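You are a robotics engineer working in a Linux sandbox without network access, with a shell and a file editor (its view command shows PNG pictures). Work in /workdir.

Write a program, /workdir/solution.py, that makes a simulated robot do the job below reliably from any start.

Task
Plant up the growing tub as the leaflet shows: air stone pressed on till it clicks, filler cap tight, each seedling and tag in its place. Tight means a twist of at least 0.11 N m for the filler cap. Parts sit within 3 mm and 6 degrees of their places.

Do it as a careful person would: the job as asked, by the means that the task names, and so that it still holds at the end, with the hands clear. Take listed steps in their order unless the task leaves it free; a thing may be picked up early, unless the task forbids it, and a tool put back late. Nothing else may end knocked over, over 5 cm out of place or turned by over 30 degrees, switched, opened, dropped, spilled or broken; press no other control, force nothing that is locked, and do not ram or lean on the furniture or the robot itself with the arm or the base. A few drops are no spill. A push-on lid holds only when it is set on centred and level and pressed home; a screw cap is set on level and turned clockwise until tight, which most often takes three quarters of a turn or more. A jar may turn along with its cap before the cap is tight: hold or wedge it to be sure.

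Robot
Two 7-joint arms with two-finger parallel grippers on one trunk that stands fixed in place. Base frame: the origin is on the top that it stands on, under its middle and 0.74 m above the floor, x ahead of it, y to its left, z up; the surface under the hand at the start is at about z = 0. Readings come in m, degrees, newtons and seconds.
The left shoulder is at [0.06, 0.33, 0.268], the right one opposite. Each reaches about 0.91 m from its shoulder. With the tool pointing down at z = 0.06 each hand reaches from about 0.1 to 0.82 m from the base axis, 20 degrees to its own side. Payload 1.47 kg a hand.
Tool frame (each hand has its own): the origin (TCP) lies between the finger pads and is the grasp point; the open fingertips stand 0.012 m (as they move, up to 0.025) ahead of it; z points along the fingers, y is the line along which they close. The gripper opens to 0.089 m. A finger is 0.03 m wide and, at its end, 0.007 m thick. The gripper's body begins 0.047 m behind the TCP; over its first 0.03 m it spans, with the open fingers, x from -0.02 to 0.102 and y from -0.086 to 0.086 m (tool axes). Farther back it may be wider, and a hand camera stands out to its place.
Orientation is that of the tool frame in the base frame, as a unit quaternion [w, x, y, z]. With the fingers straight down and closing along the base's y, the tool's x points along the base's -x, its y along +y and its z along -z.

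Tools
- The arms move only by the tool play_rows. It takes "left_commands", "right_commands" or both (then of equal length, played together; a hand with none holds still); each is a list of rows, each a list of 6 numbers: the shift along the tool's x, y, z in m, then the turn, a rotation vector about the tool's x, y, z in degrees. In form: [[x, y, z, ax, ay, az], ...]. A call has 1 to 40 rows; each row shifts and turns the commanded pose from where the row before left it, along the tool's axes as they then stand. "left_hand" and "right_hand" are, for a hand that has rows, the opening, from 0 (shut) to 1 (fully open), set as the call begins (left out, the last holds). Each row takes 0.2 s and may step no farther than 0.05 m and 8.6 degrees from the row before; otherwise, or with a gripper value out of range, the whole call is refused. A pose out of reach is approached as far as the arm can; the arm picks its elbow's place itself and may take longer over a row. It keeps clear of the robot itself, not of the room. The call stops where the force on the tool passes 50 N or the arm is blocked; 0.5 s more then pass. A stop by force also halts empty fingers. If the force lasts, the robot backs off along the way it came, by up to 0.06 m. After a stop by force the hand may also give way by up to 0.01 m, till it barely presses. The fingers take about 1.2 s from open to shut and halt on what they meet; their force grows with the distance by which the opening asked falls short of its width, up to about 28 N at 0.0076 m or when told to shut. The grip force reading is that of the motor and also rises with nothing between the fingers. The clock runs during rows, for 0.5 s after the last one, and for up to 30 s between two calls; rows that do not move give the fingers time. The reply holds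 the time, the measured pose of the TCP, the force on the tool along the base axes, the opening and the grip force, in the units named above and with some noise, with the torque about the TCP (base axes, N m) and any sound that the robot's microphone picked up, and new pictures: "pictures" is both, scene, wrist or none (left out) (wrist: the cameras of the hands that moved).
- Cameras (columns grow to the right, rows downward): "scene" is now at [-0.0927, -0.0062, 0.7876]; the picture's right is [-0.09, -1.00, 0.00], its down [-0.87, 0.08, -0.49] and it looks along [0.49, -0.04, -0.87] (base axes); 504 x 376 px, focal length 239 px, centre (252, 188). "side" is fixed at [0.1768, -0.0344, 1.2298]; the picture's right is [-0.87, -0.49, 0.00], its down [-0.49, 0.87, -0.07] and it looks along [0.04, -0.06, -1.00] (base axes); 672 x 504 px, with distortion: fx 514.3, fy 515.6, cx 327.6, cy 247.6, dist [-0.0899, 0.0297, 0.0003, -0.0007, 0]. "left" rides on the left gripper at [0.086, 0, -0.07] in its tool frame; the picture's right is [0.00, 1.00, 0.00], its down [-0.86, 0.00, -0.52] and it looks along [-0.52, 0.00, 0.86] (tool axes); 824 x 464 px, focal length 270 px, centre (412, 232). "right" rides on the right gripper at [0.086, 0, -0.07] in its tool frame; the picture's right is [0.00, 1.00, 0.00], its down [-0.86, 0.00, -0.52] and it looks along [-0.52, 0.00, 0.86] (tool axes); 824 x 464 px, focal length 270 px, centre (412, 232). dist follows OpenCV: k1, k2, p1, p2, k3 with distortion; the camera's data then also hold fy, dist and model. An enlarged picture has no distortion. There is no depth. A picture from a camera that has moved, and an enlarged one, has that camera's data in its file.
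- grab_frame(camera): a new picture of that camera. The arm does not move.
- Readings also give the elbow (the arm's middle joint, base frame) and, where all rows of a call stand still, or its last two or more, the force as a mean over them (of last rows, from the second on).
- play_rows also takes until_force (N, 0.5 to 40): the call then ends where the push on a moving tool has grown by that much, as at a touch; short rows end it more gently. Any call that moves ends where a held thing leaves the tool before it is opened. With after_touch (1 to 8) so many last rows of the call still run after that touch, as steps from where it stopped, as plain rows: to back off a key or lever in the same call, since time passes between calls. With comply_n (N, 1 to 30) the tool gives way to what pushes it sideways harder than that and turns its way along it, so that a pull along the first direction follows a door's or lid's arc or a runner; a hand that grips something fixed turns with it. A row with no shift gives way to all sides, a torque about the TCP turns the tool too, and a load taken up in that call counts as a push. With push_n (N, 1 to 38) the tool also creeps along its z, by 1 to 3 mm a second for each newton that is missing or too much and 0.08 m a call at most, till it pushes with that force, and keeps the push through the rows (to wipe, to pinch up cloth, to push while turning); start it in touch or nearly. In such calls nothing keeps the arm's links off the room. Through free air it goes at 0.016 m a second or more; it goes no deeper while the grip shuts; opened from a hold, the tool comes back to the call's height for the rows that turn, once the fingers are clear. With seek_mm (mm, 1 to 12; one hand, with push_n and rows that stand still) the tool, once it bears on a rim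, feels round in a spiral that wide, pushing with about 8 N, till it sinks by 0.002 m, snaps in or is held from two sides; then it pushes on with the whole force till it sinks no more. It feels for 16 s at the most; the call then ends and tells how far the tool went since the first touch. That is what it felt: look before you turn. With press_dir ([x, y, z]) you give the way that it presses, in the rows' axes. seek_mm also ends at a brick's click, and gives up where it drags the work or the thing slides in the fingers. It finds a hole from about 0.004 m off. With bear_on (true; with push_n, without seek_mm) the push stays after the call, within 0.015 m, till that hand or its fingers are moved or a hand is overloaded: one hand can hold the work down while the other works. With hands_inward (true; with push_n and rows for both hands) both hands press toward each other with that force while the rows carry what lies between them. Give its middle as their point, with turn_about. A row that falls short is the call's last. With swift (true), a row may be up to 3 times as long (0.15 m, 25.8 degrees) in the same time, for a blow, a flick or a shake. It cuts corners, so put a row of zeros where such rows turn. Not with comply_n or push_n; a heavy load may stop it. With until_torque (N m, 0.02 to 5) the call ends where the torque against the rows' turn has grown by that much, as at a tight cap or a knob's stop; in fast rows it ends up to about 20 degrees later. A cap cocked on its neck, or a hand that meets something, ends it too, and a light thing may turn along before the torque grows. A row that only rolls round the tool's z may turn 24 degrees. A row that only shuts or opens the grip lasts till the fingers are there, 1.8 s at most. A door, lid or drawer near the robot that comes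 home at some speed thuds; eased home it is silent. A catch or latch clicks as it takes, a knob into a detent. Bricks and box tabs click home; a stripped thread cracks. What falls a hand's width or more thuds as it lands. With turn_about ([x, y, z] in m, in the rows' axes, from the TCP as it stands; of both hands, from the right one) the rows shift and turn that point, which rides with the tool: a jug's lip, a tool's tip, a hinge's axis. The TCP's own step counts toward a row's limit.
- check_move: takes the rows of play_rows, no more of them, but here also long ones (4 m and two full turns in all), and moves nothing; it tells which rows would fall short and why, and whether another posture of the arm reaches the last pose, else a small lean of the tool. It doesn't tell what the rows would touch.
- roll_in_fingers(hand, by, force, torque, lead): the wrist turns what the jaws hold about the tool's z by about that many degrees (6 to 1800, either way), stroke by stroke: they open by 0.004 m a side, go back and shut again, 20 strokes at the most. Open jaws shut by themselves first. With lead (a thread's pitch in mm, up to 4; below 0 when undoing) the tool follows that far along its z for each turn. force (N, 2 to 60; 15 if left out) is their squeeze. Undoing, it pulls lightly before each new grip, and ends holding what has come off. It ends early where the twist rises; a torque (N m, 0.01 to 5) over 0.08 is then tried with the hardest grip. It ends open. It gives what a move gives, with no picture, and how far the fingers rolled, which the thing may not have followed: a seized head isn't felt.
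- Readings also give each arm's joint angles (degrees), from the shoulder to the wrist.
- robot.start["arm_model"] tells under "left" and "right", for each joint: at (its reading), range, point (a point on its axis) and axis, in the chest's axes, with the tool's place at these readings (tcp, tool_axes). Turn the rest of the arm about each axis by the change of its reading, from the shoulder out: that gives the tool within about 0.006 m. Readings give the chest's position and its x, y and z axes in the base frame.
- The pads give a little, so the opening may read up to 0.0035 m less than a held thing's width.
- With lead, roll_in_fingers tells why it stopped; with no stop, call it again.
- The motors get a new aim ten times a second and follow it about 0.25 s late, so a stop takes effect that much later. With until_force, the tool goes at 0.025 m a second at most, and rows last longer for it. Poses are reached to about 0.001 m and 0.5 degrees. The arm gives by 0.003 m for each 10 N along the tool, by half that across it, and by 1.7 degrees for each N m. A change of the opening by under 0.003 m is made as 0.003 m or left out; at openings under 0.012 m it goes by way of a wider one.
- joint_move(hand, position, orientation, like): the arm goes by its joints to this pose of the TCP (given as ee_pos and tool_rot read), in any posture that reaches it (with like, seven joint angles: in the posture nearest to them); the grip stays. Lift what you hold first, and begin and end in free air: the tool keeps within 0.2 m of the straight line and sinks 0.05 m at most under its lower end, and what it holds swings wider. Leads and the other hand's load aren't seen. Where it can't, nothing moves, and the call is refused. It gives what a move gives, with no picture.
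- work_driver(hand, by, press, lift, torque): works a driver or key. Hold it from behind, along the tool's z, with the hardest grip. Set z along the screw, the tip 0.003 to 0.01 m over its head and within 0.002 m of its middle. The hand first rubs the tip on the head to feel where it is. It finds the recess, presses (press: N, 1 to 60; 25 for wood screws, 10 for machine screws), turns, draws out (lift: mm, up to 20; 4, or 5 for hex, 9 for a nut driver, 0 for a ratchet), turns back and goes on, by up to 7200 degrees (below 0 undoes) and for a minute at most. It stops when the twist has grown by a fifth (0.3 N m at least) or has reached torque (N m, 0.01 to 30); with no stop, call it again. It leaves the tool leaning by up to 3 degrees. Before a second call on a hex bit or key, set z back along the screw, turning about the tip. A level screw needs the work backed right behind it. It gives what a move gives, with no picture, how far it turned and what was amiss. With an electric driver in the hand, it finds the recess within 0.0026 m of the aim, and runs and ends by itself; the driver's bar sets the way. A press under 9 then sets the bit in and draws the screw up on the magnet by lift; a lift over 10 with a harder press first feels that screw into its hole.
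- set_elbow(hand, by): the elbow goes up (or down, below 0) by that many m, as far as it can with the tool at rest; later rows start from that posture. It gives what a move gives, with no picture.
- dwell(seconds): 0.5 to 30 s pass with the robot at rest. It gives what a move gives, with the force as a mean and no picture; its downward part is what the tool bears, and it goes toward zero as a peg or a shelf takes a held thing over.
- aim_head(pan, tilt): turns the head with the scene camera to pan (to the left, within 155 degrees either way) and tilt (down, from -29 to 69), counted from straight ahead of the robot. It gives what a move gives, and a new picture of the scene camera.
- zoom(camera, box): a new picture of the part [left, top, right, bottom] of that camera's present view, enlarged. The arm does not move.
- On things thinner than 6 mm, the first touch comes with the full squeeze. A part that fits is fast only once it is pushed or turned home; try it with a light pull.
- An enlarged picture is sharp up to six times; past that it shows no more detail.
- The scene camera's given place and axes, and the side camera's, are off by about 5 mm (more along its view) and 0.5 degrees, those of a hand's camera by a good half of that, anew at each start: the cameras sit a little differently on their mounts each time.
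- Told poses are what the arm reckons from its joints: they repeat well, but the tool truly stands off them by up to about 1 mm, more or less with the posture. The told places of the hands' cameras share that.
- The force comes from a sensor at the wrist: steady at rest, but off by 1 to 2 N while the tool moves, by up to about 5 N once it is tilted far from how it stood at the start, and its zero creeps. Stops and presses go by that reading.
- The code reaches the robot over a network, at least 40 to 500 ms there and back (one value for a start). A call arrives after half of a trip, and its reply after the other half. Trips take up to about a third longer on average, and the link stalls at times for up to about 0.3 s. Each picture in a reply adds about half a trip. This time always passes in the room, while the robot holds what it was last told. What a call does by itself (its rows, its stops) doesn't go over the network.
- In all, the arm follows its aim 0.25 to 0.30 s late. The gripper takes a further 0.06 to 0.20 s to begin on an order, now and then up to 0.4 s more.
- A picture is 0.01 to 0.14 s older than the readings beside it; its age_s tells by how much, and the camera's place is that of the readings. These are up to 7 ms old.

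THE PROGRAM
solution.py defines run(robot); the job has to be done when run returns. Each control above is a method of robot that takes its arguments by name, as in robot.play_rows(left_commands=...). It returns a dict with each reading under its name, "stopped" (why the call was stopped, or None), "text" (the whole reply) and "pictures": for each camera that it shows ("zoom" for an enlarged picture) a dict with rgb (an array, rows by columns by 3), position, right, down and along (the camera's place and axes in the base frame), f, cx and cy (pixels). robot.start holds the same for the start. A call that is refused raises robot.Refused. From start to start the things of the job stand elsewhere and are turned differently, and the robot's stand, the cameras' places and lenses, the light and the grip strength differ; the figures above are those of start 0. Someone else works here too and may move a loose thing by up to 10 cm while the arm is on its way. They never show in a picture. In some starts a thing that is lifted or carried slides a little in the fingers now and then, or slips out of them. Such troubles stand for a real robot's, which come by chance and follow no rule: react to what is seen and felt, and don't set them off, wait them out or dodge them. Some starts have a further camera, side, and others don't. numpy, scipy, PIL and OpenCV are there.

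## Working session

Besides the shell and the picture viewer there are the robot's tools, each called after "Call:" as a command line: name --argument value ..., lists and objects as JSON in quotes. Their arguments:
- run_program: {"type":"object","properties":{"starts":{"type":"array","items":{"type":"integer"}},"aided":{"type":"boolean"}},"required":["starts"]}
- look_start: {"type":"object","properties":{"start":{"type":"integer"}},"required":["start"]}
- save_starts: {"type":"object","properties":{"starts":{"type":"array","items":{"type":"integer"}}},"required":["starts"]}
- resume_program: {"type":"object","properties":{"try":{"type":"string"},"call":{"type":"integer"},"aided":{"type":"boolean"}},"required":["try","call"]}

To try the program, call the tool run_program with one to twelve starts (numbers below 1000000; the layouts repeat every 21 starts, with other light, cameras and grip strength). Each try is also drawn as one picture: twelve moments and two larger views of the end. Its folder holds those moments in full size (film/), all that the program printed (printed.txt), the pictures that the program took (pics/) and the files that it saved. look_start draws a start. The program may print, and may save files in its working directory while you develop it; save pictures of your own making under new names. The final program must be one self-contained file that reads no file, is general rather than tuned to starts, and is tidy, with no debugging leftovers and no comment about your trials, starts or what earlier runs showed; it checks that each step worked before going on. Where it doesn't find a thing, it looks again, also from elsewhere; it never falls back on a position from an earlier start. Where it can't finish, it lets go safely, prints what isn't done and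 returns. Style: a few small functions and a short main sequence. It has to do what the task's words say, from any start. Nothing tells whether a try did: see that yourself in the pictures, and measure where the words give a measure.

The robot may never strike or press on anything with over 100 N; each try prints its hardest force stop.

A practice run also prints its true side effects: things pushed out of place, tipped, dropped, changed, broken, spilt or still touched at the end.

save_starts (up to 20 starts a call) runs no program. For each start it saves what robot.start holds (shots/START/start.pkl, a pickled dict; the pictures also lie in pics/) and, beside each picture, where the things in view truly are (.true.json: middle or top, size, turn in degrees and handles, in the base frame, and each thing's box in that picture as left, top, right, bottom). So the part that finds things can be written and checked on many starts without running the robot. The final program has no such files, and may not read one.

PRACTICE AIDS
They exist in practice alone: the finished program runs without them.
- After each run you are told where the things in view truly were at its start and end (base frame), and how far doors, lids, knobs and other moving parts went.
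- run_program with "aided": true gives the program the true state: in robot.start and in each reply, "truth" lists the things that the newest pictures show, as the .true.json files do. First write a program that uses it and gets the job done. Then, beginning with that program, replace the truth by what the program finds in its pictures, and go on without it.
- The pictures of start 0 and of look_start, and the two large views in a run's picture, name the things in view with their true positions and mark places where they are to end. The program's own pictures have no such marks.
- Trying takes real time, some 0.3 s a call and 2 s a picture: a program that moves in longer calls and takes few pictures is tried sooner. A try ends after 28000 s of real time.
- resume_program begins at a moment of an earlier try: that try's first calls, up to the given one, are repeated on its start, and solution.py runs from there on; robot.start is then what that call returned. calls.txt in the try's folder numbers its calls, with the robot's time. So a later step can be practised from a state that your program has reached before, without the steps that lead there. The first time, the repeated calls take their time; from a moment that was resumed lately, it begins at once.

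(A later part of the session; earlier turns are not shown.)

```bash
cd /workdir && cat src/a_head.py src/b_kinds.py src/c_arm.py src/d_view.py
```

```text
"""Plant up the growing tub: air stone, lid, filler cap, net pots, seedlings and tags.

Lengths are in metres, angles in degrees, and poses are 4 x 4 matrices in the base frame.
"""
import itertools
import warnings
from collections import Counter
from contextlib import suppress
from dataclasses import dataclass, replace

import cv2
import numpy as np
from numpy.linalg import inv, norm
from scipy.linalg import null_space
from scipy.optimize import least_squares
from scipy.sparse.csgraph import dijkstra
from scipy.spatial.transform import Rotation


class Setback(Exception):
    """A step did not work out as planned."""


class Refusal(Setback):
    """A move could not be made, so nothing was touched."""


# ---------------------------------------------------------------- geometry

def pose(x=0.0, y=0.0, z=0.0, yaw=0.0, pitch=0.0, roll=0.0):
    T = np.eye(4)
    T[:3, :3] = Rotation.from_euler("ZYX", [yaw, pitch, roll], degrees=True).as_matrix()
    T[:3, 3] = x, y, z
    return T


def moved(T, points):
    return points @ np.swapaxes(T[..., :3, :3], -1, -2) + T[..., None, :3, 3]


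def at_height(T, z):
    T = T.copy()
    T[..., 2, 3] = z
    return T


def unit(vectors):
    return vectors / norm(vectors, axis=-1, keepdims=True).clip(1e-12)


def heading(vector):
    return np.degrees(np.arctan2(vector[..., 1], vector[..., 0]))


def wrapped(angle, period=360):
    return (angle + period / 2) % period - period / 2


def apart(A, B):
    """Distance between two poses, seen from above."""
    return norm(A[:2, 3] - B[:2, 3])


def tilt(T):
    return np.degrees(np.arccos(np.clip(T[2, 2], -1, 1)))


def ring(radius, z, x=0.0, y=0.0, count=40):
    a = np.linspace(0, 2 * np.pi, count, endpoint=False)
    return np.c_[x + radius * np.cos(a), y + radius * np.sin(a), np.full(count, z)]


def slab(half_x, half_y, *heights, x=0.0, y=0.0):
    corners = itertools.product((x - half_x, x + half_x), (y - half_y, y + half_y), heights)
    return np.array(list(corners))


def block(T, half_x, half_y, top, radius=0.0, x=0.0, y=0.0):
    """An upright obstacle: a rectangle in the frame T, grown by a radius."""
    centre = (T @ pose(x, y))[:3, 3]
    return [centre[0], centre[1], np.radians(heading(T[:3, 0])), half_x, half_y, radius, centre[2] + top]


def clearance(centres, radii, blocks):
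    """Least distance from each set of spheres to the blocks."""
    x, y, turn, half_x, half_y, radius, top = np.array(blocks, np.float32).T
    c = centres.astype(np.float32)[..., None]
    dx, dy = c[..., 0, :] - x, c[..., 1, :] - y
    u = np.abs(dx * np.cos(turn) + dy * np.sin(turn)) - half_x
    v = np.abs(dy * np.cos(turn) - dx * np.sin(turn)) - half_y
    side = np.hypot(u.clip(0), v.clip(0)) + np.maximum(u, v).clip(None, 0) - radius
    above = c[..., 2, :] - top
    distance = np.hypot(side.clip(0), above.clip(0)) + np.maximum(side, above).clip(None, 0)
    return (distance.min(-1) - radii).min(-1)


def spacing(centres, radii, other_centres, other_radii):
    """Least distance between two sets of spheres, for each posture."""
    return (norm(centres[:, :, None] - other_centres[:, None], axis=-1) - other_radii - radii[:, None]).min((1, 2))


def ground_gap(places, blocks):
    """How far each place is from the nearest block, seen from above."""
    return clearance(places[:, None] * [1, 1, 0] - [0, 0, 1], 0, blocks)


def silhouette(body, eye, count):
    """Points spread along the outline that an eye sees of a body of convex pieces, and their tangents."""
    pieces = body.reshape(-1, *body.shape[-2:])
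    back = unit(unit(eye - pieces).mean((0, 1)))
    across = null_space([back])[:, 0]

    def flat(points):
        return (points - eye) @ np.c_[across, np.cross(back, across)] / ((eye - points) @ back)[:, None]

    hulls = [piece[cv2.convexHull(np.float32(flat(piece)), returnPoints=False)[:, 0]] for piece in pieces]
    corners, sides = np.vstack(hulls), np.vstack([np.roll(hull, -1, 0) - hull for hull in hulls])
    ends = np.cumsum(norm(sides, axis=1))
    way = (np.arange(count) + 0.5) / count * ends[-1]
    side = np.searchsorted(ends, way)
    tangents = unit(sides[side])
    points = corners[side] + sides[side] - tangents * (ends[side] - way)[:, None]
    bare = np.ones(count, bool)
    for hull in hulls:
        inward = unit(np.cross(hull - eye, hull - np.roll(hull, -1, 0)))
        bare &= ((points - eye) @ inward.T).min(1) < 1e-4
    return points[bare], tangents[bare]


def rim(shape, width, count=24):
    """Pairs of points just inside and just outside a shape's outline."""
    places, tangents = silhouette(shape, np.array([0, 0, 99]), count)
    outward = np.cross(tangents, [0, 0, 1])
    inside = places - min(width, np.ptp(places, axis=0)[:2].min() / 2) * outward
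    return np.stack([inside, inside + 2 * width * outward], 1)


# ---------------------------------------------------------------- the parts

@dataclass(eq=False)
class Kind:
    """What is known of a part, in its own frame (origin under its middle).

    mark: how to spot it from above: hue, height, contrast and the point pairs that show it.
    outlines: convex bodies, each with the hue in which it stands out.
    solids: the arguments of block() that cover it.
    yaws: the turns in which it looks different.
    width, grip_height: where the fingertips take it.
    rests: the tilts at which it can come to rest.
    sign: what tells its ends apart: a hue, points that show it and points that don't.
    tone: its log colour, relative to the bench's grey.
    """
    name: str
    mark: tuple
    outlines: list
    solids: list
    yaws: tuple = (0,)
    width: float = 0.0
    grip_height: float = 0.0
    rests: tuple = (0,)
    sign: tuple = None
    tone: tuple = None

    @property
    def round(self):
        return len(self.yaws) == 1

    @property
    def height(self):
        return max(solid[2] for solid in self.solids)

    @property
    def radius(self):
        return norm(self.outlines[0][0][..., :2], axis=-1).max()


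def turned(*profile):
    return np.vstack([ring(radius, z) for radius, z in profile])


CORNERS = list(itertools.product((1, -1), (1, -1)))
HOLES = [(0.066 * i, 0.043 * j) for i, j in CORNERS]
SLOTS = [(0.122 * i, 0.043 * j) for i, j in CORNERS]
HALF_TURN = tuple(range(0, 180, 4))
FRONT = rim(slab(0.21, 0.025, 0, y=0.017), 0.009, 48)
PLUG = [(turned((0.0145, 0.0043), (0.0172, 0.0442)), "dark")]
BLADE = [(np.array([slab(0.007, 0.0011, 0, 0.038), slab(0.015, 0.0011, 0.038, 0.068)]), None)]

TUB = Kind("tub", ("blue", 0.07, 0.25, rim(slab(0.147, 0.092, 0), 0.015, 36)),
           [(slab(0.145, 0.09, 0, 0.084), "blue"), (turned((0.0112, 0.006), (0.0112, 0.018)), "pale")],
           [(0.145, 0.09, 0.003)] + [(0.145, 0.003, 0.085, 0, 0, y) for y in (-0.087, 0.087)]
           + [(0.003, 0.09, 0.085, 0, x, 0) for x in (-0.142, 0.142)], HALF_TURN)
LID = Kind("lid", ("bright", 0.015, 0.3, np.vstack([rim(slab(0.145, 0.09, 0), 0.007, 28)]
                                                   + [rim(ring(0.0223, 0, *hole), -0.007, 4) for hole in HOLES])),
           [(slab(0.145, 0.09, 0.014), "bright")] + [(ring(0.0223, 0.014, *hole), "dark") for hole in HOLES]
           + [(slab(0.0075, 0.0016, 0.029, x=x, y=y), "dark") for x, y in SLOTS],
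           [(0.145, 0.09, 0), (0, 0, 0.04, 0.016)], HALF_TURN, 0.032, 0.02)
LEAFLET = Kind("leaflet", ("pale", 0.015, 0.2, FRONT[FRONT[:, 1, 1] < 0.04]),
               [(np.vstack([slab(0.21, 0, 0.004), slab(0.21, 0, 0.264, y=0.15)]), None)],
               [(0.212, 0.095 - y / 2, 1.73 * y + 0.035, 0, 0, 0.095 + y / 2) for y in np.arange(0, 0.15, 0.017)],
               tuple(range(-110, -69, 2)))
HOLDER = Kind("tag holder", ("bright", 0.015, 0.2, rim(slab(0.095, 0.0215, 0), 0.006, 32)),
              [(slab(0.095, 0.0215, 0.012), "bright")], [(0.095, 0.0215, 0.028)], HALF_TURN)
STONE = Kind("air stone", ("blue", 0.015, 0.5, rim(ring(0.0155, 0), 0.007)),
             [(turned((0.0144, 0), (0.0144, 0.028), (0.009, 0.031)), "blue")], [(0, 0, 0.03, 0.015)],
             (0,), 0.0285, 0.012, (0, 90, 180), ("dark", ring(0.002, 0), ring(0.009, 0)), (-0.7, -0.35, -0.1))
CAP = Kind("filler cap", ("red", 0.015, 0.6, rim(ring(0.02, 0), 0.006)),
           [(turned((0.0197, 0.001), (0.0197, 0.0185)), "red")], [(0, 0, 0.018, 0.02)],
           (0,), 0.0396, 0.005, (0, 90, 180), ("dark", ring(0.014, 0), ring(0.018, 0)), (0.25, -0.68, -0.72))
POT = Kind("net pot", ("dark", 0.03, 0.6, rim(ring(0.027, 0), 0.007)),
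           [(np.array([turned((0.0165, 0), (0.022, 0.027)), turned((0.0256, 0.027), (0.0256, 0.0368))]), "dark")],
           [(0, 0, 0.036, 0.026)], (0,), 0.049, 0.027, (0, 74, 180), None, (-1.35, -1.4, -1.4))
GREEN, PURPLE = (Kind(f"{colour} seedling", (colour, 0.07, 0.17, rim(ring(0.018, 0), 0.011)), PLUG,
                      [(0, 0, 0.078, 0.019)], (0,), 0.0336, 0.032, (0, 86),
                      (colour, turned((0.009, 0.066), (0.009, 0.074)), ring(0.005, 0.02)), (-1.05, -1.22, -1.37))
                 for colour in ("green", "purple"))
ORANGE, WHITE = TAGS = [Kind(f"{colour} tag", (name, 0.053, 0.45, rim(slab(0.015, 0.0011, 0), 0.006)), BLADE,
                             [(0.015, 0.002, 0.068)], HALF_TURN, 0.0023, 0.048, (0, 90, 78), None, tone)
                        for colour, name, tone in (("orange", "red", (-0.15, -0.75, -1.35)), ("white", "bright", (0.1, 0.1, 0.05)))]


def resting(kind):
    """For each way in which a part can rest: the kind with the mark that it then has, and its pose over the ground."""
    for angle in kind.rests:
        tipped = pose(pitch=angle) @ pose(yaw=90 * (kind in TAGS and angle == 90))
        points = moved(tipped, kind.outlines[0][0]).reshape(-1, 3)
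        frame = pose(*-points.mean(0)[:2], -points[:, 2].min()) @ tipped
        body, name = moved(frame, kind.outlines[0][0]), kind.outlines[0][1] or kind.mark[0]
        fallen = replace(kind, mark=(name, body[..., 2].mean(), 0.45, rim(body, 0.005)),
                         yaws=range(0, 360, 15) if angle < 180 else (0,))
        yield (fallen, frame) if angle else (kind, pose())


@dataclass(eq=False)
class Thing:
    """A part in the room, or a seat for one, placed relative to the thing that carries it."""
    kind: Kind
    offset: np.ndarray
    base: "Thing" = None
    away: bool = False
    mishaps: int = 0

    @property
    def pose(self):
        return self.base.pose @ self.offset if self.base else self.offset

    @property
    def middle(self):
        return (self.pose @ pose(z=self.kind.height / 2))[:3, 3]

    @property
    def body(self):
        return moved(self.pose, self.kind.outlines[0][0]).reshape(-1, 3)

    @property
    def upright(self):
        return tilt(self.pose) < 1

    @property
    def flat(self):
        return self.kind in TAGS and abs(self.pose[2, 1]) > 0.88

    def spun(self, turn):
        """The same, turned about the vertical through its middle; for what nothing carries."""
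        return replace(self, offset=pose(*self.middle, turn) @ pose(*-self.middle) @ self.offset)

    def fills(self, seat):
        off = self.middle - seat.middle
        return self.kind is seat.kind and not self.away and tilt(self.pose) < 6 and norm(off) < 0.004 and off[2] < 0.0015

    def blocks(self):
        if self.away or self.kind is POT and self.base:
            return []
        if self.upright:
            return [block(self.pose, *solid) for solid in self.kind.solids]
        centre, size, turn = cv2.minAreaRect(np.float32(self.body[:, :2]))
        return [block(pose(*centre, 0, turn), size[0] / 2, size[1] / 2, self.body[:, 2].max())]


# ---------------------------------------------------------------- arms

FULL_GAP = 0.089
HOVER = 0.25
TUCKED = ([-35, 0, 125, 0, 90], [-10, 0, 95, 0, 95])
EASY_RANGE = np.array([[-170, -110, -170, 15, -170, -90, -160], [170, 110, 170, 184, 170, 170, 160]])
STILL = [0.0] * 6
HAND_BODY = [(0.045, 0, -0.04, 0.016), (0.086, 0, -0.07, 0.027), (0.068, 0, -0.105, 0.03), (0.04, 0, -0.14, 0.035),
             (0, 0, -0.14, 0.05)]


def tip_length(gap):
    """How far the fingertips stand ahead of the grasp point."""
    return np.sqrt(0.055 ** 2 - (gap / 2 - 0.01) ** 2) - 0.03


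def finger_spheres(gap):
    """Rows of x, y, z and radius that cover the fingers, in the tool frame."""
    tip, half = tip_length(gap), gap / 2
    finger = [(x, half + 0.004, tip - 0.004, 0.005) for x in (-0.011, 0, 0.011)]
    finger += [(x, half + 0.007, tip - back, 0.009) for x in (-0.008, 0.008) for back in (0.017, 0.031)]
    finger += [(0, half + 0.008, tip - 0.05, 0.019), (0, 0.75 * half + 0.028, tip - 0.077, 0.026), (0, 0.03, -0.1, 0.042)]
    return np.array(finger + [(x, -y, z, r) for x, y, z, r in finger])


class Arm:
    """One arm: its kinematics, its latest readings and its basic moves."""

    def __init__(self, robot, side, readings):
        self.robot, self.side, self.readings = robot, side, readings
        model, chest = robot.start["arm_model"][side], np.array(robot.start["chest position"])
        self.zero, self.limits = np.array(model["at"]), np.array(model["range"])
        self.points = np.array(model["point"]) + chest
        self.axes = np.array(model["axis"]) / norm(model["axis"], axis=1)[:, None]
        self.home = pose(*(model["tcp"] + chest))
        self.home[:3, :3] = Rotation.from_matrix(np.array(model["tool_axes"]).T).as_matrix()
        self.foot = pose(*self.points[0, :2])
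        self.inward = -np.sign(self.foot[1, 3])
        self.rest = self.read("joint angles")
        self.links = self.cover_links()
        self.mount, self.grey = np.zeros(6), np.zeros(3)
        self.hover, self.load, self.snags, self.clicked = HOVER, [], [], False

    def cover_links(self):
        """For each link up to the wrist, rows of x, y, z and radius at the model's posture."""
        _, shoulder, top, elbow, _, wrist, flange = self.points
        up, out, bend = top - shoulder, -self.inward * self.axes, self.home[:3, 2]
        back = self.axes[4] * (self.axes[4] @ (elbow - wrist))
        links = [[(shoulder, 0.06)],
                 [(shoulder + share * up - 0.07 * out[1], 0.056) for share in (0, 0.17, 0.34)]
                 + [(shoulder + share * up, 0.056) for share in (0.45, 0.62, 0.8)],
                 [(elbow, 0.058), (elbow - 0.035 * out[3], 0.056), (shoulder + 0.92 * up, 0.056)]
                 + [(shoulder + 0.96 * up - 0.028 * out[3], 0.052)],
                 [(elbow + 0.068 * out[3], 0.067), ((elbow + wrist + 0.8 * back) / 2 + 0.068 * out[3], 0.06)]
                 + [(wrist + 0.8 * back + 0.05 * out[3], 0.054)] + [(wrist + share * back, 0.052) for share in (0.75, 0.6, 0.45)],
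                 [(wrist + share * back + side * out[5], 0.044) for share, side in ((0.35, 0.045), (0.18, 0.07), (0, 0.068))],
                 [(wrist, 0.056), (flange - 0.125 * bend, 0.052), (flange - 0.07 * bend, 0.052), (flange - 0.02 * bend, 0.052)]]
        return [np.array([[*centre, radius] for centre, radius in link]) for link in links]

    def read(self, name):
        return np.array(self.readings[f"{self.side}_{name}"], float)

    @property
    def tool(self):
        T = pose(*self.read("ee_pos"))
        T[:3, :3] = Rotation.from_quat(np.roll(self.read("tool_rot"), -1)).as_matrix()
        return T

    def frames(self, Q):
        """How each link has moved from the model's posture, for rows of joint angles."""
        turns = np.tile(np.eye(4), (7, len(Q), 1, 1))
        for turn, point, axis, angle in zip(turns, self.points, self.axes, (Q - self.zero).T):
            turn[:, :3, :3] = Rotation.from_rotvec(angle[:, None] * axis, degrees=True).as_matrix()
            turn[:, :3, 3] = point - turn[:, :3, :3] @ point
        return np.array(list(itertools.accumulate(turns, np.matmul)))

    def forward(self, q):
        return self.frames(q[None])[6, 0] @ self.home

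    def inverse(self, goals, Q):
        """Joint angles near Q for the goal poses, and whether each is reached."""
        for _ in range(25):
            frames = self.frames(Q).swapaxes(0, 1)
            T, axes = frames[:, 6] @ self.home, (frames[..., :3, :3] @ self.axes[..., None])[..., 0]
            places = moved(frames, self.points[:, None])[:, :, 0]
            turn = Rotation.from_matrix(goals[:, :3, :3] @ T[:, :3, :3].transpose(0, 2, 1)).as_rotvec()
            error = np.hstack([goals[:, :3, 3] - T[:, :3, 3], 0.3 * turn])
            J = np.concatenate([np.cross(axes, T[:, None, :3, 3] - places), 0.3 * axes], 2)
            damped = J.transpose(0, 2, 1) @ J + 1e-4 * np.eye(6)
            step = np.degrees(J @ np.linalg.solve(damped, error[..., None]))[..., 0]
            step /= np.maximum(1, np.abs(step).max(1) / 20)[:, None]
            Q = np.clip(Q + step, self.limits[:, 0] + 3, self.limits[:, 1] - 3)
        return Q, norm(error, axis=1) < 0.001

    def guess(self, goals, swing):
        """Elbow-up joint angles to start a search from, with the elbow swung aside."""
        bearing = heading(goals[:, :3, 3] - self.foot[:3, 3])
        Q = np.tile([0.0, -30, 0, 140, 0, 70, 0], (len(goals), 1))
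        Q[:, 0] = self.axes[0, 2] * bearing + swing
        Q[:, 2] -= swing
        Q[:, 6] = self.axes[0, 2] * wrapped(bearing - 90 - heading(goals[:, :3, 1]))
        return Q

    def spheres(self, Q, gap, load=()):
        """Spheres that cover the links, then the hand and a load: centres, radii, count of links."""
        frames, hand = self.frames(Q), np.vstack([finger_spheres(gap), HAND_BODY, *load])
        frames[6] = frames[6] @ self.home
        centres = [moved(frame, rows[:, :3]) for frame, rows in zip(frames, self.links + [hand])]
        radii = np.vstack(self.links + [hand])[:, 3]
        return np.concatenate(centres, 1), radii, len(radii) - len(hand)

    def call(self, control, **arguments):
        try:
            reply = getattr(self.robot, control)(**arguments)
        except self.robot.Refused as refusal:
            raise Refusal(f"the {self.side} arm refused a move: {refusal}") from refusal
        self.readings.update(reply)
        self.clicked |= "heard: snap" in reply["text"]
        if "left the tool" in str(reply.get("stopped")):
            raise Setback(f"something slipped out of the {self.side} hand")
        return reply

    def play(self, rows, gap=None, **options):
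        if gap is not None:
            options[f"{self.side}_hand"] = float(np.clip(gap / FULL_GAP, 0, 1))
        return self.call("play_rows", **{f"{self.side}_commands": rows}, **options)

    def slide(self, goal, step=0.04, **options):
        """Move the tool on a straight line."""
        start = self.tool
        shift = goal[:3, 3] - start[:3, 3]
        turn = Rotation.from_matrix(start[:3, :3].T @ goal[:3, :3]).as_rotvec(degrees=True)
        count = int(np.clip(np.ceil(max(norm(shift) / step, norm(turn) / 8)), 1, 39))
        frames = start[:3, :3] @ Rotation.from_rotvec(np.outer(np.arange(count), turn / count), True).as_matrix()
        rows = [[*map(float, R.T @ shift / count), *map(float, turn / count)] for R in frames]
        return self.play(rows + [STILL], **options)

    def lower(self, goal, gap=None, force=4, step=0.01):
        """Line up over a goal, then sink till it is reached or touched. Returns the height left."""
        self.slide(at_height(goal, self.tool[2, 3]), gap=gap)
        self.slide(goal, step, until_force=force)
        return self.tool[2, 3] - goal[2, 3]

    def reach(self, goal, gap=None):
        """Sink to a goal in free air. A place where that fails is shunned from then on."""
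        if self.lower(goal, gap) > 0.003:
            self.snags.append(goal)
            raise Setback(f"something is in the way of the {self.side} hand")

    def rise(self):
        """Go straight back up to the height at which the hand arrived, gently at first."""
        for height, step in ((min(self.hover, self.tool[2, 3] + 0.03), 0.006), (self.hover, 0.025)):
            if height > self.tool[2, 3] + 0.002:
                self.slide(at_height(self.tool, height), step)

    def press(self, force, rows, **options):
        """Push straight down for the time of so many rows."""
        self.play([STILL] * rows, push_n=force, press_dir=(-self.tool[2, :3]).tolist(), **options)

    def let_go(self, gap):
        self.load = []
        if self.read("finger_gap") < gap:
            self.play([STILL] * 2, gap=gap)
        self.rise()

    def swing(self, q):
        """Move by the joints to a posture."""
        T = self.forward(q)
        quaternion = np.roll(Rotation.from_matrix(T[:3, :3]).as_quat(), 1)
        reply = self.call("joint_move", hand=self.side, position=T[:3, 3].tolist(),
                          orientation=quaternion.tolist(), like=q.tolist())
        if reply["stopped"]:
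            raise Setback(f"the {self.side} arm was stopped on its way")
        self.hover = T[2, 3]


# ---------------------------------------------------------------- pictures

class View:
    """One picture of a hand camera, and how far away the robot itself blocks each pixel."""

    def __init__(self, arm, picture, spheres):
        self.arm, self.tool = arm, arm.tool
        self.told = pose(*picture["position"])
        self.told[:3, :3] = np.array([picture["right"], picture["down"], picture["along"]]).T
        self.focal, self.centre = picture["f"], np.array([picture["cx"], picture["cy"]]) - 0.5
        height, width = picture["rgb"].shape[:2]
        pixels = np.stack(np.meshgrid(np.arange(1.5, width, 4), np.arange(1.5, height, 4)), -1)
        rays = np.dstack([(pixels - self.centre) / self.focal, np.ones(pixels.shape[:2])])
        centres = moved(inv(self.camera()), spheres[:, :3])
        along = unit(rays) @ centres.T
        pierced = ((centres ** 2).sum(1) - along ** 2 < (spheres[:, 3] + 0.002) ** 2) & (along > 0)
        cover = cv2.resize(np.where(pierced, along, 9).min(2), (width, height), interpolation=cv2.INTER_NEAREST)
        rgb = cv2.GaussianBlur(picture["rgb"].astype(np.float32), (0, 0), 0.8)
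        self.layers, self.screens = np.dstack([np.log(rgb + 8), cover]).astype(np.float32), []

    def camera(self, mount=None):
        return self.told @ pose(*(self.arm.mount if mount is None else mount))

    def project(self, points, mount=None):
        camera = self.camera(mount)
        local = (points - camera[:3, 3]) @ camera[:3, :3]
        return local[..., :2] / local[..., 2:].clip(1e-3) * self.focal + self.centre

    def colours(self, points, nudge=0.0):
        """Log colours, relative to the bench's grey, for a 2-D array of points; NaN where unseen."""
        u, v = np.moveaxis(self.project(points) + nudge, -1, 0).astype(np.float32)
        seen = cv2.remap(self.layers, u, v, cv2.INTER_LINEAR, borderValue=(np.nan,) * 4)
        sight = self.told[:3, 3] - points
        open_view = seen[..., 3] > norm(sight, axis=-1) - 0.04
        if self.screens:
            steps = points[..., None, :] + unit(sight)[..., None, :] * np.arange(0.004, 0.14, 0.005)[:, None]
            open_view &= clearance(steps, 0, self.screens) > 0
        return np.where(open_view[..., None], seen[..., :3] - self.arm.grey, np.nan)


HUES = {
    "bright": lambda r, g, b: (r + g + b) / 3,
    "dark": lambda r, g, b: -(r + g + b) / 3,
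    "blue": lambda r, g, b: b - r,
    "pale": lambda r, g, b: r + g - b,
    "red": lambda r, g, b: r - np.maximum(g, b),
    "green": lambda r, g, b: g - np.maximum(r, b),
    "purple": lambda r, g, b: np.minimum(r, b) - g,
}


def hue(name, colours):
    return HUES[name](*np.moveaxis(colours, -1, 0))


def grid(centre, half_x, half_y, z, step=0.003):
    xs, ys = (c + np.arange(-half, half + step / 2, step) for c, half in zip(centre, (half_x, half_y)))
    return np.stack(np.meshgrid(xs, ys, [z], indexing="ij"), -1)[:, :, 0]


def mosaic(views, points):
    """The colours that the steeper views agree on."""
    layers = []
    for view in views:
        ray = points - view.told[:3, 3]
        steep = np.hypot(ray[..., 0], ray[..., 1]) < -1.2 * ray[..., 2]
        layers.append(np.where(steep[..., None], view.colours(points), np.nan))
    layers = np.sort(layers, axis=0)
    count = np.isfinite(layers).sum(0, keepdims=True)
    return sum(np.take_along_axis(layers, i.clip(0), 0)[0] for i in ((count - 1) // 2, count // 2)) / 2


def candidates(kind, views, centre, half_x, half_y, z, step=0.003):
    """Poses at which the kind's mark shows in an area, best first, with their scores."""
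    name, level, contrast, pairs = kind.mark
    points = grid(centre, half_x, half_y, z + level, step)
    image = np.pad(hue(name, mosaic(views, points)).astype(np.float32) / contrast, 90, constant_values=np.nan)
    rows, columns = points.shape[:2]
    best, best_yaw = np.full((rows, columns), -1.0), np.zeros((rows, columns))
    for yaw in kind.yaws:
        total, seen = np.zeros((2, rows, columns), np.float32)
        for pair in np.rint(moved(pose(yaw=yaw), pairs) / step).astype(int) + 90:
            inner, outer = (image[i:i + rows, j:j + columns] for i, j, _ in pair)
            rise = np.clip(inner - outer, -1, 1)
            total += np.where(np.isfinite(rise), rise, 0)
            seen += np.isfinite(rise)
        score = total / np.maximum(seen, 0.7 * len(pairs))
        best_yaw[score > best] = yaw
        best = np.maximum(best, score)
    best = cv2.GaussianBlur(best, (0, 0), 0.7)
    peaks = np.argwhere((best >= cv2.dilate(best, np.ones((11, 11)))) & (best > 0.25))
    found = [(best[i, j], pose(*points[i, j, :2], z, best_yaw[i, j])) for i, j in peaks]
    return sorted(found, key=lambda entry: -entry[0])


def edges(view, body, name, reach):
    """Find the edges near a body's outline: outline points, pixels found, normals, pixel size."""
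    count = int(np.clip(norm(np.ptp(body.reshape(-1, 3), axis=0)) / 0.0007, 24, 120))
    points, tangents = silhouette(body, view.camera()[:3, 3], count)
    pixel = norm(points - view.told[:3, 3], axis=1).min() / view.focal
    pixels = view.project(points)
    normals = unit(view.project(points + 1e-4 * tangents) - pixels)[:, ::-1] * [-1, 1]
    span = np.clip(np.ceil(reach / pixel), 2, 60)
    offsets = np.arange(-span - 2, span + 2.1, 0.5)
    colours = view.colours(points[:, None], offsets[:, None] * normals[:, None])
    seen = np.isfinite(colours).all((1, 2))
    steps = colours[seen, 1:-7] - colours[seen, 7:-1]
    slope = hue(name, steps) if name else norm(steps, axis=2)
    peak = (slope * (1 - 0.3 * (offsets[4:-4] / span) ** 2)).argmax(1)
    light = np.exp(2 * np.take_along_axis(colours[seen], (peak[:, None] + np.arange(9))[..., None], 1))
    gains = (np.diff(light, axis=1) * (light[:, -1:] - light[:, :1])).sum(2).clip(1e-12)
    shift = offsets[peak] + gains @ np.arange(0.25, 4, 0.5) / gains.sum(1)
    shift[slope.max(1) < 0.1] = 99
    return points[seen], pixels[seen] + shift[:, None] * normals[seen], normals[seen], pixel


def fit(views, outlines, T, spread, reach=0.008, axes=None, calibrate=None):
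    """Adjust a pose, within its spread along some axes, until the outlines lie on the pictures' edges.

    Returns the pose and, for each view, the share of the outlines that was found (NaN if they are hidden).
    With calibrate, the mount of that arm's camera is adjusted as well.
    """
    if not views:
        raise Setback("no camera gets a view of the place")
    if axes is None:
        axes = pose(*moved(T, outlines[0][0]).reshape(-1, 3).mean(0))
    scale = np.r_[spread, [0.003] * 3 + [0.4] * 3 if calibrate else [0] * 6]
    free, first, x = scale > 0, inv(axes) @ T, np.zeros(12)
    for reach in reach * np.array([1, 0.6, 0.3, 0.15, 0.1]):
        found = [(view, *edges(view, moved(T, body), name, reach)) for view in views for body, name in outlines]
        found = [(view, moved(inv(T), points), pixels, normals, max(1, 0.0003 / pixel, reach / pixel / 4))
                 for view, points, pixels, normals, pixel in found]

        def misfit(values):
            x[free] = values * scale[free]
            T = axes @ pose(*x[:6]) @ first
            return np.concatenate([((view.project(moved(T, points), x[6:] if calibrate else None) - pixels) * normals).sum(1) / noise
                                   for view, points, pixels, normals, noise in found])

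        def cost(values):
            error = misfit(values)
            return np.r_[np.sign(error) * np.sqrt(np.log1p(error ** 2)), values]

        error = misfit(least_squares(cost, x[free] / scale[free], max_nfev=12).x)
        T = axes @ pose(*x[:6]) @ first
        if calibrate:
            calibrate.mount = x[6:].copy()
    hits = np.split(np.abs(error) < 1.5, np.cumsum([len(entry[1]) for entry in found])[:-1])
    shares = np.reshape([hit.mean() if len(hit) > 10 else np.nan for hit in hits], (len(views), -1))
    return T, np.nanmean(shares, 1)
```

```bash
cd /workdir && cat src/e_room.py src/f_plan.py
```

```text
# ---------------------------------------------------------------- the room

def bench_end(view):
    """Where the grey bench gives way to the warm floor, on the robot's right."""
    points = grid((0.5, -0.675), 0.2, 0.325, 0, 0.004)
    colours = view.colours(points)
    warmth = np.where(colours.max(2) > np.log(33), -hue("blue", colours), np.nan)
    fall = np.nan_to_num(np.clip(warmth[:, :-4] - warmth[:, 4:], -0.25, 0.25)).mean(0)
    return points[0, fall.argmax() + 2, 1]


class Room:
    """The arms, the things and the free space between them. One arm works while the other rests."""

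    def __init__(self, robot):
        readings = dict(robot.start)
        self.arms = [Arm(robot, side, readings) for side in ("left", "right")]
        self.end = bench_end(self.view(self.arms[1], robot.start["pictures"]["right"]))
        self.fixtures = [block(pose(0, self.end - 0.558), 2, 0.5, 2), block(pose(0.18, self.end - 0.13), 0.03, 0.1, 2, 0.012),
                         block(pose(-0.08), 0.03, 0, 1, 0.05), block(pose(-0.02), 0.06, 0, 0.08, 0.045),
                         block(pose(0.36, self.end + 1.62), 0.12, 0.5, 0.11),
                         block(pose(0.62, self.end + 1.8), 0.12, 0.5, 0.27)]
        self.fixtures += [block(arm.foot, 0, 0, 0.015, 0.066) for arm in self.arms]
        self.bench = (0.32, self.end + 0.56), 0.39, 0.58
        self.things, self.job, self.stands = [], [], []
        self.explored, self.in_doubt = False, False
        self.rounds, self.random = itertools.count(), np.random.default_rng(0)

    def other(self, arm):
        return self.arms[arm is self.arms[0]]

    def all(self, *kinds):
        return [thing for thing in self.things if thing.kind in kinds]

    def blocks(self, without=None):
        if not self.explored:
            return self.fixtures + [block(pose(0.6), 0.1, 1, 0.27), block(pose(), 2, 2, 0.15)]
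        return self.fixtures + [solid for thing in self.things if thing is not without for solid in thing.blocks()]

    def ground(self, kind, place):
        """The height at which a part comes to rest at a place: on the bench, the tub or the lid."""
        tops = {TUB: 0.084} if kind is LID else {TUB: 0.006, LID: 0.014}
        return max([0] + [thing.pose[2, 3] + tops[thing.kind] for thing in self.all(*tops)
                          if (np.abs(moved(inv(thing.pose), place[None])[0, :2]) < (0.145, 0.09)).all()])

    def holds_up(self, kind, place, ground):
        """Whether a part at a place is still on the bench, and on the same ground."""
        centre, *halves = self.bench
        return bool(np.all(np.abs(place[:2] - centre) < np.subtract(halves, 0.04))) and self.ground(kind, place) == ground

    def vacant(self, thing):
        """The seats and stands that a thing fits into and that no other thing takes."""
        others = [other for other in self.things if other.kind.outlines is thing.kind.outlines and other is not thing]
        return [replace(seat, kind=thing.kind) for seat in self.job + self.stands
                if seat.kind.outlines is thing.kind.outlines and all(apart(seat.pose, o.pose) > 0.015 for o in others)]

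    def view(self, arm, picture):
        other = self.other(arm)
        centres, radii, _ = other.spheres(other.read("joint angles")[None], other.read("finger_gap"))
        fingers = finger_spheres(arm.read("finger_gap"))
        columns = [(*a.foot[:2, 3], z, 0.05) for a in self.arms for z in np.arange(0.03, 0.25, 0.05)]
        return View(arm, picture, np.vstack([np.c_[centres[0], radii], columns,
                                             np.c_[moved(arm.tool, fingers[:, :3]), fingers[:, 3]]]))

    def look(self, arm):
        return self.view(arm, arm.call("grab_frame", camera=arm.side)["pictures"][arm.side])

    def margin(self, arm, Q, gap, without=None, load=()):
        """The free space around the arm in each posture: to the room, the other arm, itself and the bench."""
        centres, radii, links = arm.spheres(Q, gap, load)
        other = self.other(arm)
        theirs, their_radii, _ = other.spheres(other.rest[None], FULL_GAP)
        columns = [block(arm.foot, 0, 0, 0.34, 0.06), block(other.foot, 0, 0, 0.25, 0.052)]
        upper, wrist, lowest = slice(7), slice(links - 4, None), centres[..., 2] - radii
        margins = [clearance(centres, radii, self.blocks(without)),
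                   spacing(centres, radii, theirs, their_radii) - 0.06,
                   spacing(centres[:, wrist], radii[wrist], centres[:, upper], radii[upper]),
                   clearance(centres[:, links:], radii[links:].clip(0.025), columns),
                   lowest[:, radii > 0.02].min(1) - 0.004]
        return np.where(lowest.min(1) > -0.002, np.min(margins, 0), -1)

    def toll(self, arm, leg, ends):
        """What it costs that a leg leaves little room. Near the ends of the way, their own room is enough."""
        Q = np.linspace(*leg, 2 + int(np.ptp(leg, axis=0).max() / 2.5))
        space = self.margin(arm, np.vstack([ends, Q]), arm.read("finger_gap"), load=arm.load)
        wanted = (space[:2] - 0.004 + 0.0004 * np.abs(Q[:, None] - ends).max(2)).min(1).clip(None, 0.011)
        return 2e4 * max(0, np.max(wanted - space[2:])) if np.all(space[2:] > wanted.clip(None, -0.003)) else np.inf

    def route(self, arm, goal, refused):
        """The postures on a short and free way to a goal, drawing the hand in between if need be."""
        ends = np.array([arm.read("joint angles"), goal])
        vias = np.array([np.r_[turn, tuck, roll] for tuck in (*TUCKED, *ends[:, 1:6])
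                         for turn in (*ends[:, 0], 25) for roll in ends[:, 6]])
        strays = self.random.choice(np.vstack([vias, *[ends] * 8]), 90) + self.random.normal(0, 12, (90, 7))
        vias = np.vstack([vias, strays.clip(*EASY_RANGE)])
        stops = np.vstack([ends, vias[self.margin(arm, vias, FULL_GAP, load=arm.load) > 0.004][:60]])
        costs, checked = 80 + np.abs(stops[:, None] - stops).max(2), set()
        for leg in refused:
            costs[np.ix_(*(np.abs(stops - end).max(1) < 30 for end in leg))] = np.inf
        while (onward := dijkstra(costs.T, indices=1, return_predecessors=True)[1])[0] >= 0:
            way = [0]
            while way[-1] != 1:
                way.append(onward[way[-1]])
            fresh = set(zip(way, way[1:])) - checked
            if not fresh:
                return stops[way[1:]]
            for leg in fresh:
                costs[leg] += self.toll(arm, stops[list(leg)], ends)
            checked |= fresh
        raise Refusal(f"there is no free way for the {arm.side} arm")

    def travel(self, arm, goal):
        """Go to a posture, by another way if the robot refuses one. A goal that fails is shunned from then on."""
        self.rest(self.other(arm))
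        refused = []
        arm.snags.append(arm.forward(goal))
        for _ in range(6):
            way = self.route(arm, goal, refused)
            try:
                for posture in way:
                    arm.swing(posture)
                return arm.snags.pop()
            except Refusal:
                refused.append(np.array([arm.read("joint angles"), posture]))
        raise Refusal(f"the {arm.side} arm finds no way there")

    def rest(self, arm):
        if np.abs(arm.read("joint angles") - arm.rest).max() > 5:
            self.travel(arm, arm.rest)

    def lookouts(self, arm, bearings):
        """High postures that look down on the bench at these bearings, counted inward."""
        postures = []
        for bearing in bearings:
            goals = np.array([arm.foot @ pose(yaw=bearing * arm.inward) @ pose(reach, 0, 0.43, 0, -lean, 180)
                              for reach, lean in ((0.38, 20), (0.42, 10), (0.46, 0))])
            Q, reached = arm.inverse(goals, arm.guess(goals, 0))
            postures += list(Q[reached & (self.margin(arm, Q, FULL_GAP) > 0.01)][:1])
        return postures

    def make_way(self):
        """Raise both hands and give each arm a resting place at its own side."""
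        for arm in self.arms:
            raised = arm.tool
            raised[1:3, 3] = np.maximum(raised[1:3, 3], [self.end + 0.1, 0.38])
            arm.slide(raised)
            arm.rest = arm.read("joint angles")
        for arm in self.arms:
            arm.rest = self.lookouts(arm, range(-50, 30, 10))[0]
            self.rest(arm)


# ---------------------------------------------------------------- planning

AMPLE = 0.012
WIDE, NARROW = 0.026, 0.013
TURNS = np.arange(0, 360, 15)
SWINGS = (0, -25, 25, -50, 50, -85, 85)
LEANS = (0, 12, -12, 24, -24, 36, -36, -42, 48, 58, 70)


@dataclass
class Carry:
    """One way to take a thing to a seat: the grip in the thing's frame and the postures above both ends."""
    score: float
    arm: Arm
    grip: np.ndarray
    width: float
    gap: float
    first: np.ndarray
    last: np.ndarray
    seat: Thing


def grips(room, source, lean, seat):
    """Tool poses on a part with level jaws and a lean, the fingertips clear of the ground; and its width."""
    kind, holds = source.kind, []
    tips = slab(0.015, kind.width / 2 + 0.015, tip_length(kind.width))
    floors = [(source.pose, room.ground(kind, source.middle) + 0.003)]
    floors += [(pose(), kind.grip_height if seat.base or kind is LID else 0.005)] * int(seat.upright)
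    for turn in TURNS[::12] if kind in TAGS else TURNS:
        up = (source.pose @ pose(yaw=turn))[2, :3]
        grip = pose(0, 0, kind.grip_height + 0.006, turn, np.degrees(np.arctan2(up[0], up[2])) - lean, 180)
        grip = grip @ pose(z=0.008 - tip_length(kind.width))
        for frame, floor in floors:
            grip[:3, 3] += frame[2, :3] * max(0, floor - moved(frame @ grip, tips)[:, 2].min())
        if abs(up[1]) < 0.2 and (grip[2, 2] < 0.03 or not seat.upright):
            holds.append(grip)
    return np.array(holds), kind.width


def end_grips(room, source, lean, seat):
    """The same for a cylinder that lies on its side and is taken by its two ends."""
    kind = source.kind
    centre = inv(source.pose) @ pose(*source.middle, heading(source.pose[:3, 2]))
    holds = [centre @ pose(0, 0, 0, turn, -lean, 180) @ pose(0.006, 0, -tip_length(kind.height))
             for turn in (90, -90) if kind in (STONE, CAP) and abs(source.pose[2, 2]) < 0.2 and not seat.upright]
    return np.array(holds), kind.height


def edge_grips(room, source, lean, seat):
    """The same for a tag that lies or leans on its face: a corner of each fingertip comes down beside its head."""
    (x, y, z), width = (source.pose @ pose(z=0.056))[:3, 3], 2 * source.kind.radius
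    ground = room.ground(source.kind, source.middle)
    head = inv(source.pose) @ pose(x, y, ground if source.flat else z - 0.008, heading(source.pose[:3, 0]) + 90)
    holds = [head @ pose(0, 0, 0, turn, -lean, 180) @ pose(0.015 * np.sign(lean), 0, -tip_length(width))
             for turn in (0, 180) if source.kind in TAGS and abs(source.pose[2, 1]) > 0.2 and 0 < abs(lean) < 40]
    return np.array(holds), width


def stances(room, arm, tools, gap, without=None):
    """For each tool pose, the best posture above it (lower near a shoulder) and a score for the space on the way down."""
    swings = np.repeat(SWINGS, len(tools))
    low = np.tile(tools, (len(SWINGS), 1, 1))
    cramped = np.min([norm(low[:, :2, 3] - any_arm.foot[:2, 3], axis=1) for any_arm in room.arms], 0) < 0.18
    high = at_height(low, np.where(cramped, np.minimum(HOVER, low[:, 2, 3] + 0.11), HOVER))
    above, reached = arm.inverse(high, arm.guess(high, swings))
    below, also_reached = arm.inverse(low, above)
    space = np.where(reached & also_reached, AMPLE, -1)
    for Q in (above, below):
        spare = np.minimum(Q - EASY_RANGE[0], EASY_RANGE[1] - Q).min(1)
        space = np.minimum.reduce([space, room.margin(arm, Q, gap, without), spare * 0.001])
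    score = np.where(space > -0.003, np.minimum(space, 3 * space - 0.01), -1)
    for snag in arm.snags:
        near = norm(low[:, :2, 3] - snag[:2, 3], axis=1) < 0.03
        score -= near * np.where((low[:, :3, :3] * snag[:3, :3]).sum((1, 2)) > 2.9, 0.008, 0.0015)
    score -= 4e-5 * np.abs(swings) + 1e-5 * np.abs(above[:, 6])
    best = score.reshape(len(SWINGS), -1).argmax(0) * len(tools) + np.arange(len(tools))
    return above[best], score[best]


def ways_round(seat, grip):
    """The turns of a seat in which a gripped thing can be set on it, from above and with level jaws."""
    seats = [replace(seat, offset=seat.offset @ pose(yaw=turn)) for turn in (TURNS if seat.kind.round else TURNS[::12])]
    seats = [seat for seat in seats if abs((seat.pose @ grip)[2, 1]) < 0.2 and (seat.pose @ grip)[2, 2] < 0.03]
    return seats if seat.upright else [seat.spun(turn) for seat in seats for turn in TURNS]


def best_carry(room, thing, source, seat, leans, known):
    """The best single carry of a thing from a source to a seat, with either arm. Known stances are reused."""
    best = Carry(-1, *[None] * 7)
    for style, play, lean, arm in itertools.product((grips, end_grips, edge_grips), (WIDE, NARROW), leans, room.arms):
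        cost = 1e-3 * abs(lean) ** 0.4 + 0.003 * (play == NARROW) + 0.003 * (style is end_grips)
        if best.score > AMPLE - cost or max(apart(arm.foot, source.pose), apart(arm.foot, seat.pose)) > 0.85:
            continue
        holds, width = style(room, source, lean, seat)
        key = source, arm, play, holds.tobytes()
        if key not in known:
            known[key] = stances(room, arm, source.pose @ holds, width + play, thing) if len(holds) else (holds, holds)
        first, taking = known[key]
        for i in np.argsort(-taking)[:2 - source.upright if thing.kind.round else 6]:
            seats = ways_round(seat, holds[i]) if 1.1 * taking[i] + 0.1 * AMPLE - cost > best.score else []
            if seats:
                last, setting = stances(room, arm, np.array([s.pose @ holds[i] for s in seats]), width + NARROW, thing)
                j = setting.argmax()
                score = min(taking[i], setting[j]) + 0.1 * (taking[i] + setting[j]) - cost
                if score > best.score:
                    best = Carry(score, arm, holds[i], width, width + play, first[i], last[j], seats[j])
    return best


def stopovers(room, thing, goal):
    """Free seats where a thing can be set down to be taken anew, handiest first."""
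    kind = thing.kind
    stands = [seat for seat in room.vacant(thing) if min(apart(seat.pose, T) for T in (goal, thing.pose)) > 0.02]
    if not (kind.round or thing.flat):
        return stands
    places = grid((0.35, room.end + 0.58), 0.25, 0.5, 0, 0.025).reshape(-1, 3)
    space = ground_gap(places, room.blocks(thing)) - kind.radius
    reach = np.min([np.abs(norm(places - arm.foot[:3, 3], axis=1) - 0.4) for arm in room.arms], 0)
    worth = np.minimum(space, 0.06) - 0.15 * norm(places - (thing.pose + goal)[:3, 3] / 2, axis=1)
    worth[(space < 0.02) | (reach > 0.22)] = -1
    spots = []
    while len(spots) < 16 and worth.max() > -1:
        spots.append(pose(*places[worth.argmax()]))
        worth[norm(places - spots[-1][:3, 3], axis=1) < 0.07] = -1
    standing = stands if thing.flat else [Thing(kind, spot) for spot in spots]
    lying = pose(z=0.001) @ list(resting(kind))[1][1]
    return standing + [Thing(kind, spot @ lying) for spot in spots if not thing.upright]


def plan(room, thing, seat):
    """The next carry that brings a thing nearer to its seat: straight there, or to a stopover."""
    kind, known = thing.kind, {}
    last_leans = LEANS if kind in TAGS else LEANS[:1] if kind is CAP else LEANS[:3]
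    ready = kind in TAGS or thing.upright and not (kind is LID and room.ground(kind, thing.middle))
    best = best_carry(room, thing, thing, seat, last_leans * int(ready), known)
    for stopover in stopovers(room, thing, seat.pose):
        if best.score > 0.006:
            break
        carry = best_carry(room, thing, thing, stopover, LEANS, known)
        if carry.score > best.score:
            righted = Thing(kind, pose(*stopover.middle[:2]))
            after = (seat, last_leans) if stopover.upright or kind in TAGS else (righted, LEANS)
            carry.score = min(carry.score, best_carry(room, thing, carry.seat, *after, known).score - 0.003)
            best = max(best, carry, key=lambda option: option.score)
    return best


def ways_out(room, thing):
    """The shifts that bring a thing farther from its neighbours and the arms' feet, each with its gain."""
    ground = room.ground(thing.kind, thing.middle)
    walls = [solid for solid in room.blocks(thing) if solid[-1] > ground + 0.005]
    shunned = walls + [block(arm.foot, 0, 0, 0, 0.13) for arm in room.arms]
    outline = silhouette(thing.body, thing.middle + [0, 0, 99], 16)[0]
    for way in ring(1, 0, count=48):
        shifts = np.outer(np.arange(0, 0.16, 0.01), way)
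        gaps, space = (np.array([ground_gap(outline + shift, blocks).min() for shift in shifts]) for blocks in (walls, shunned))
        free = (gaps > min(gaps[0], 0.004) - 0.002) & [room.holds_up(thing.kind, thing.middle + shift, ground) for shift in shifts]
        gains = np.minimum.accumulate(free) * (space.clip(None, 0.06) - space[0] - 0.1 * norm(shifts, axis=1))
        if gains.max() > 0.008:
            yield gains.max(), shifts[gains.argmax()]


def pushes(room, thing, gain, shift):
    """Many ways for shut fingers to push a thing by a shift or a part of it: worth, tool pose and shift."""
    hand, tips = np.vstack([finger_spheres(0), HAND_BODY]), slab(0.015, 0.007, tip_length(0))
    behind = pose(*thing.middle[:2], thing.body[:, 2].min(), heading(shift))
    behind = behind @ pose(moved(inv(behind), thing.body)[:, 0].min(), 0, min(0.006, 0.3 * np.ptp(thing.body[:, 2])))
    draws = room.random.uniform([-0.028, -0.007, -45, -45, 0], [-0.01, 0.007, 60, 45, 4], (500, 5))
    parts = room.random.choice([0.3, 0.6, 1, 1], len(draws))
    tools = np.array([behind @ pose(x, y, 0, 0, pitch, roll) @ pose(0, 0, tip_length(0), 90 * int(turn), 0, 180)
                      for x, y, pitch, roll, turn in draws])
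    tools[:, 2, 3] += behind[2, 3] - moved(tools, tips)[..., 2].min(1)
    shifts, centres = np.outer(parts, shift), moved(tools, hand[:, :3])
    space = np.min([clearance(centres + share * shifts[:, None], hand[:, 3], room.blocks(thing if share else None))
                    for share in (0, 0.25, 0.5, 0.75, 1)], 0)
    awkward = 2e-4 * (norm(draws[:, 2:4], axis=1) + draws[:, 2].clip(0)) + np.abs(draws[:, 1])
    worth = gain * parts - awkward + 5 * space.clip(None, 0.005)
    return [(worth[i], tools[i], shifts[i]) for i in np.flatnonzero(space > -0.001)]


def plan_shove(room, thing):
    """The best push that brings a thing into the open and that an arm can make: arm, posture, tool pose and shift."""
    options = [push for way in ways_out(room, thing) for push in pushes(room, thing, *way)]
    options.sort(key=lambda option: -option[0])
    best, best_shove = -0.5, None
    for first in range(0, min(len(options), 3000), 300):
        worth, tools, shifts = map(np.array, zip(*options[first:first + 300]))
        for arm in room.arms if worth[0] + AMPLE > best else ():
            postures, before = stances(room, arm, tools, 0)
            after = stances(room, arm, np.array([pose(*shift) for shift in shifts]) @ tools, 0, thing)[1]
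            total = worth + np.minimum(before, after)
            if total.max() > best:
                i = total.argmax()
                best, best_shove = total[i], (arm, postures[i], tools[i], shifts[i])
    return best_shove
```

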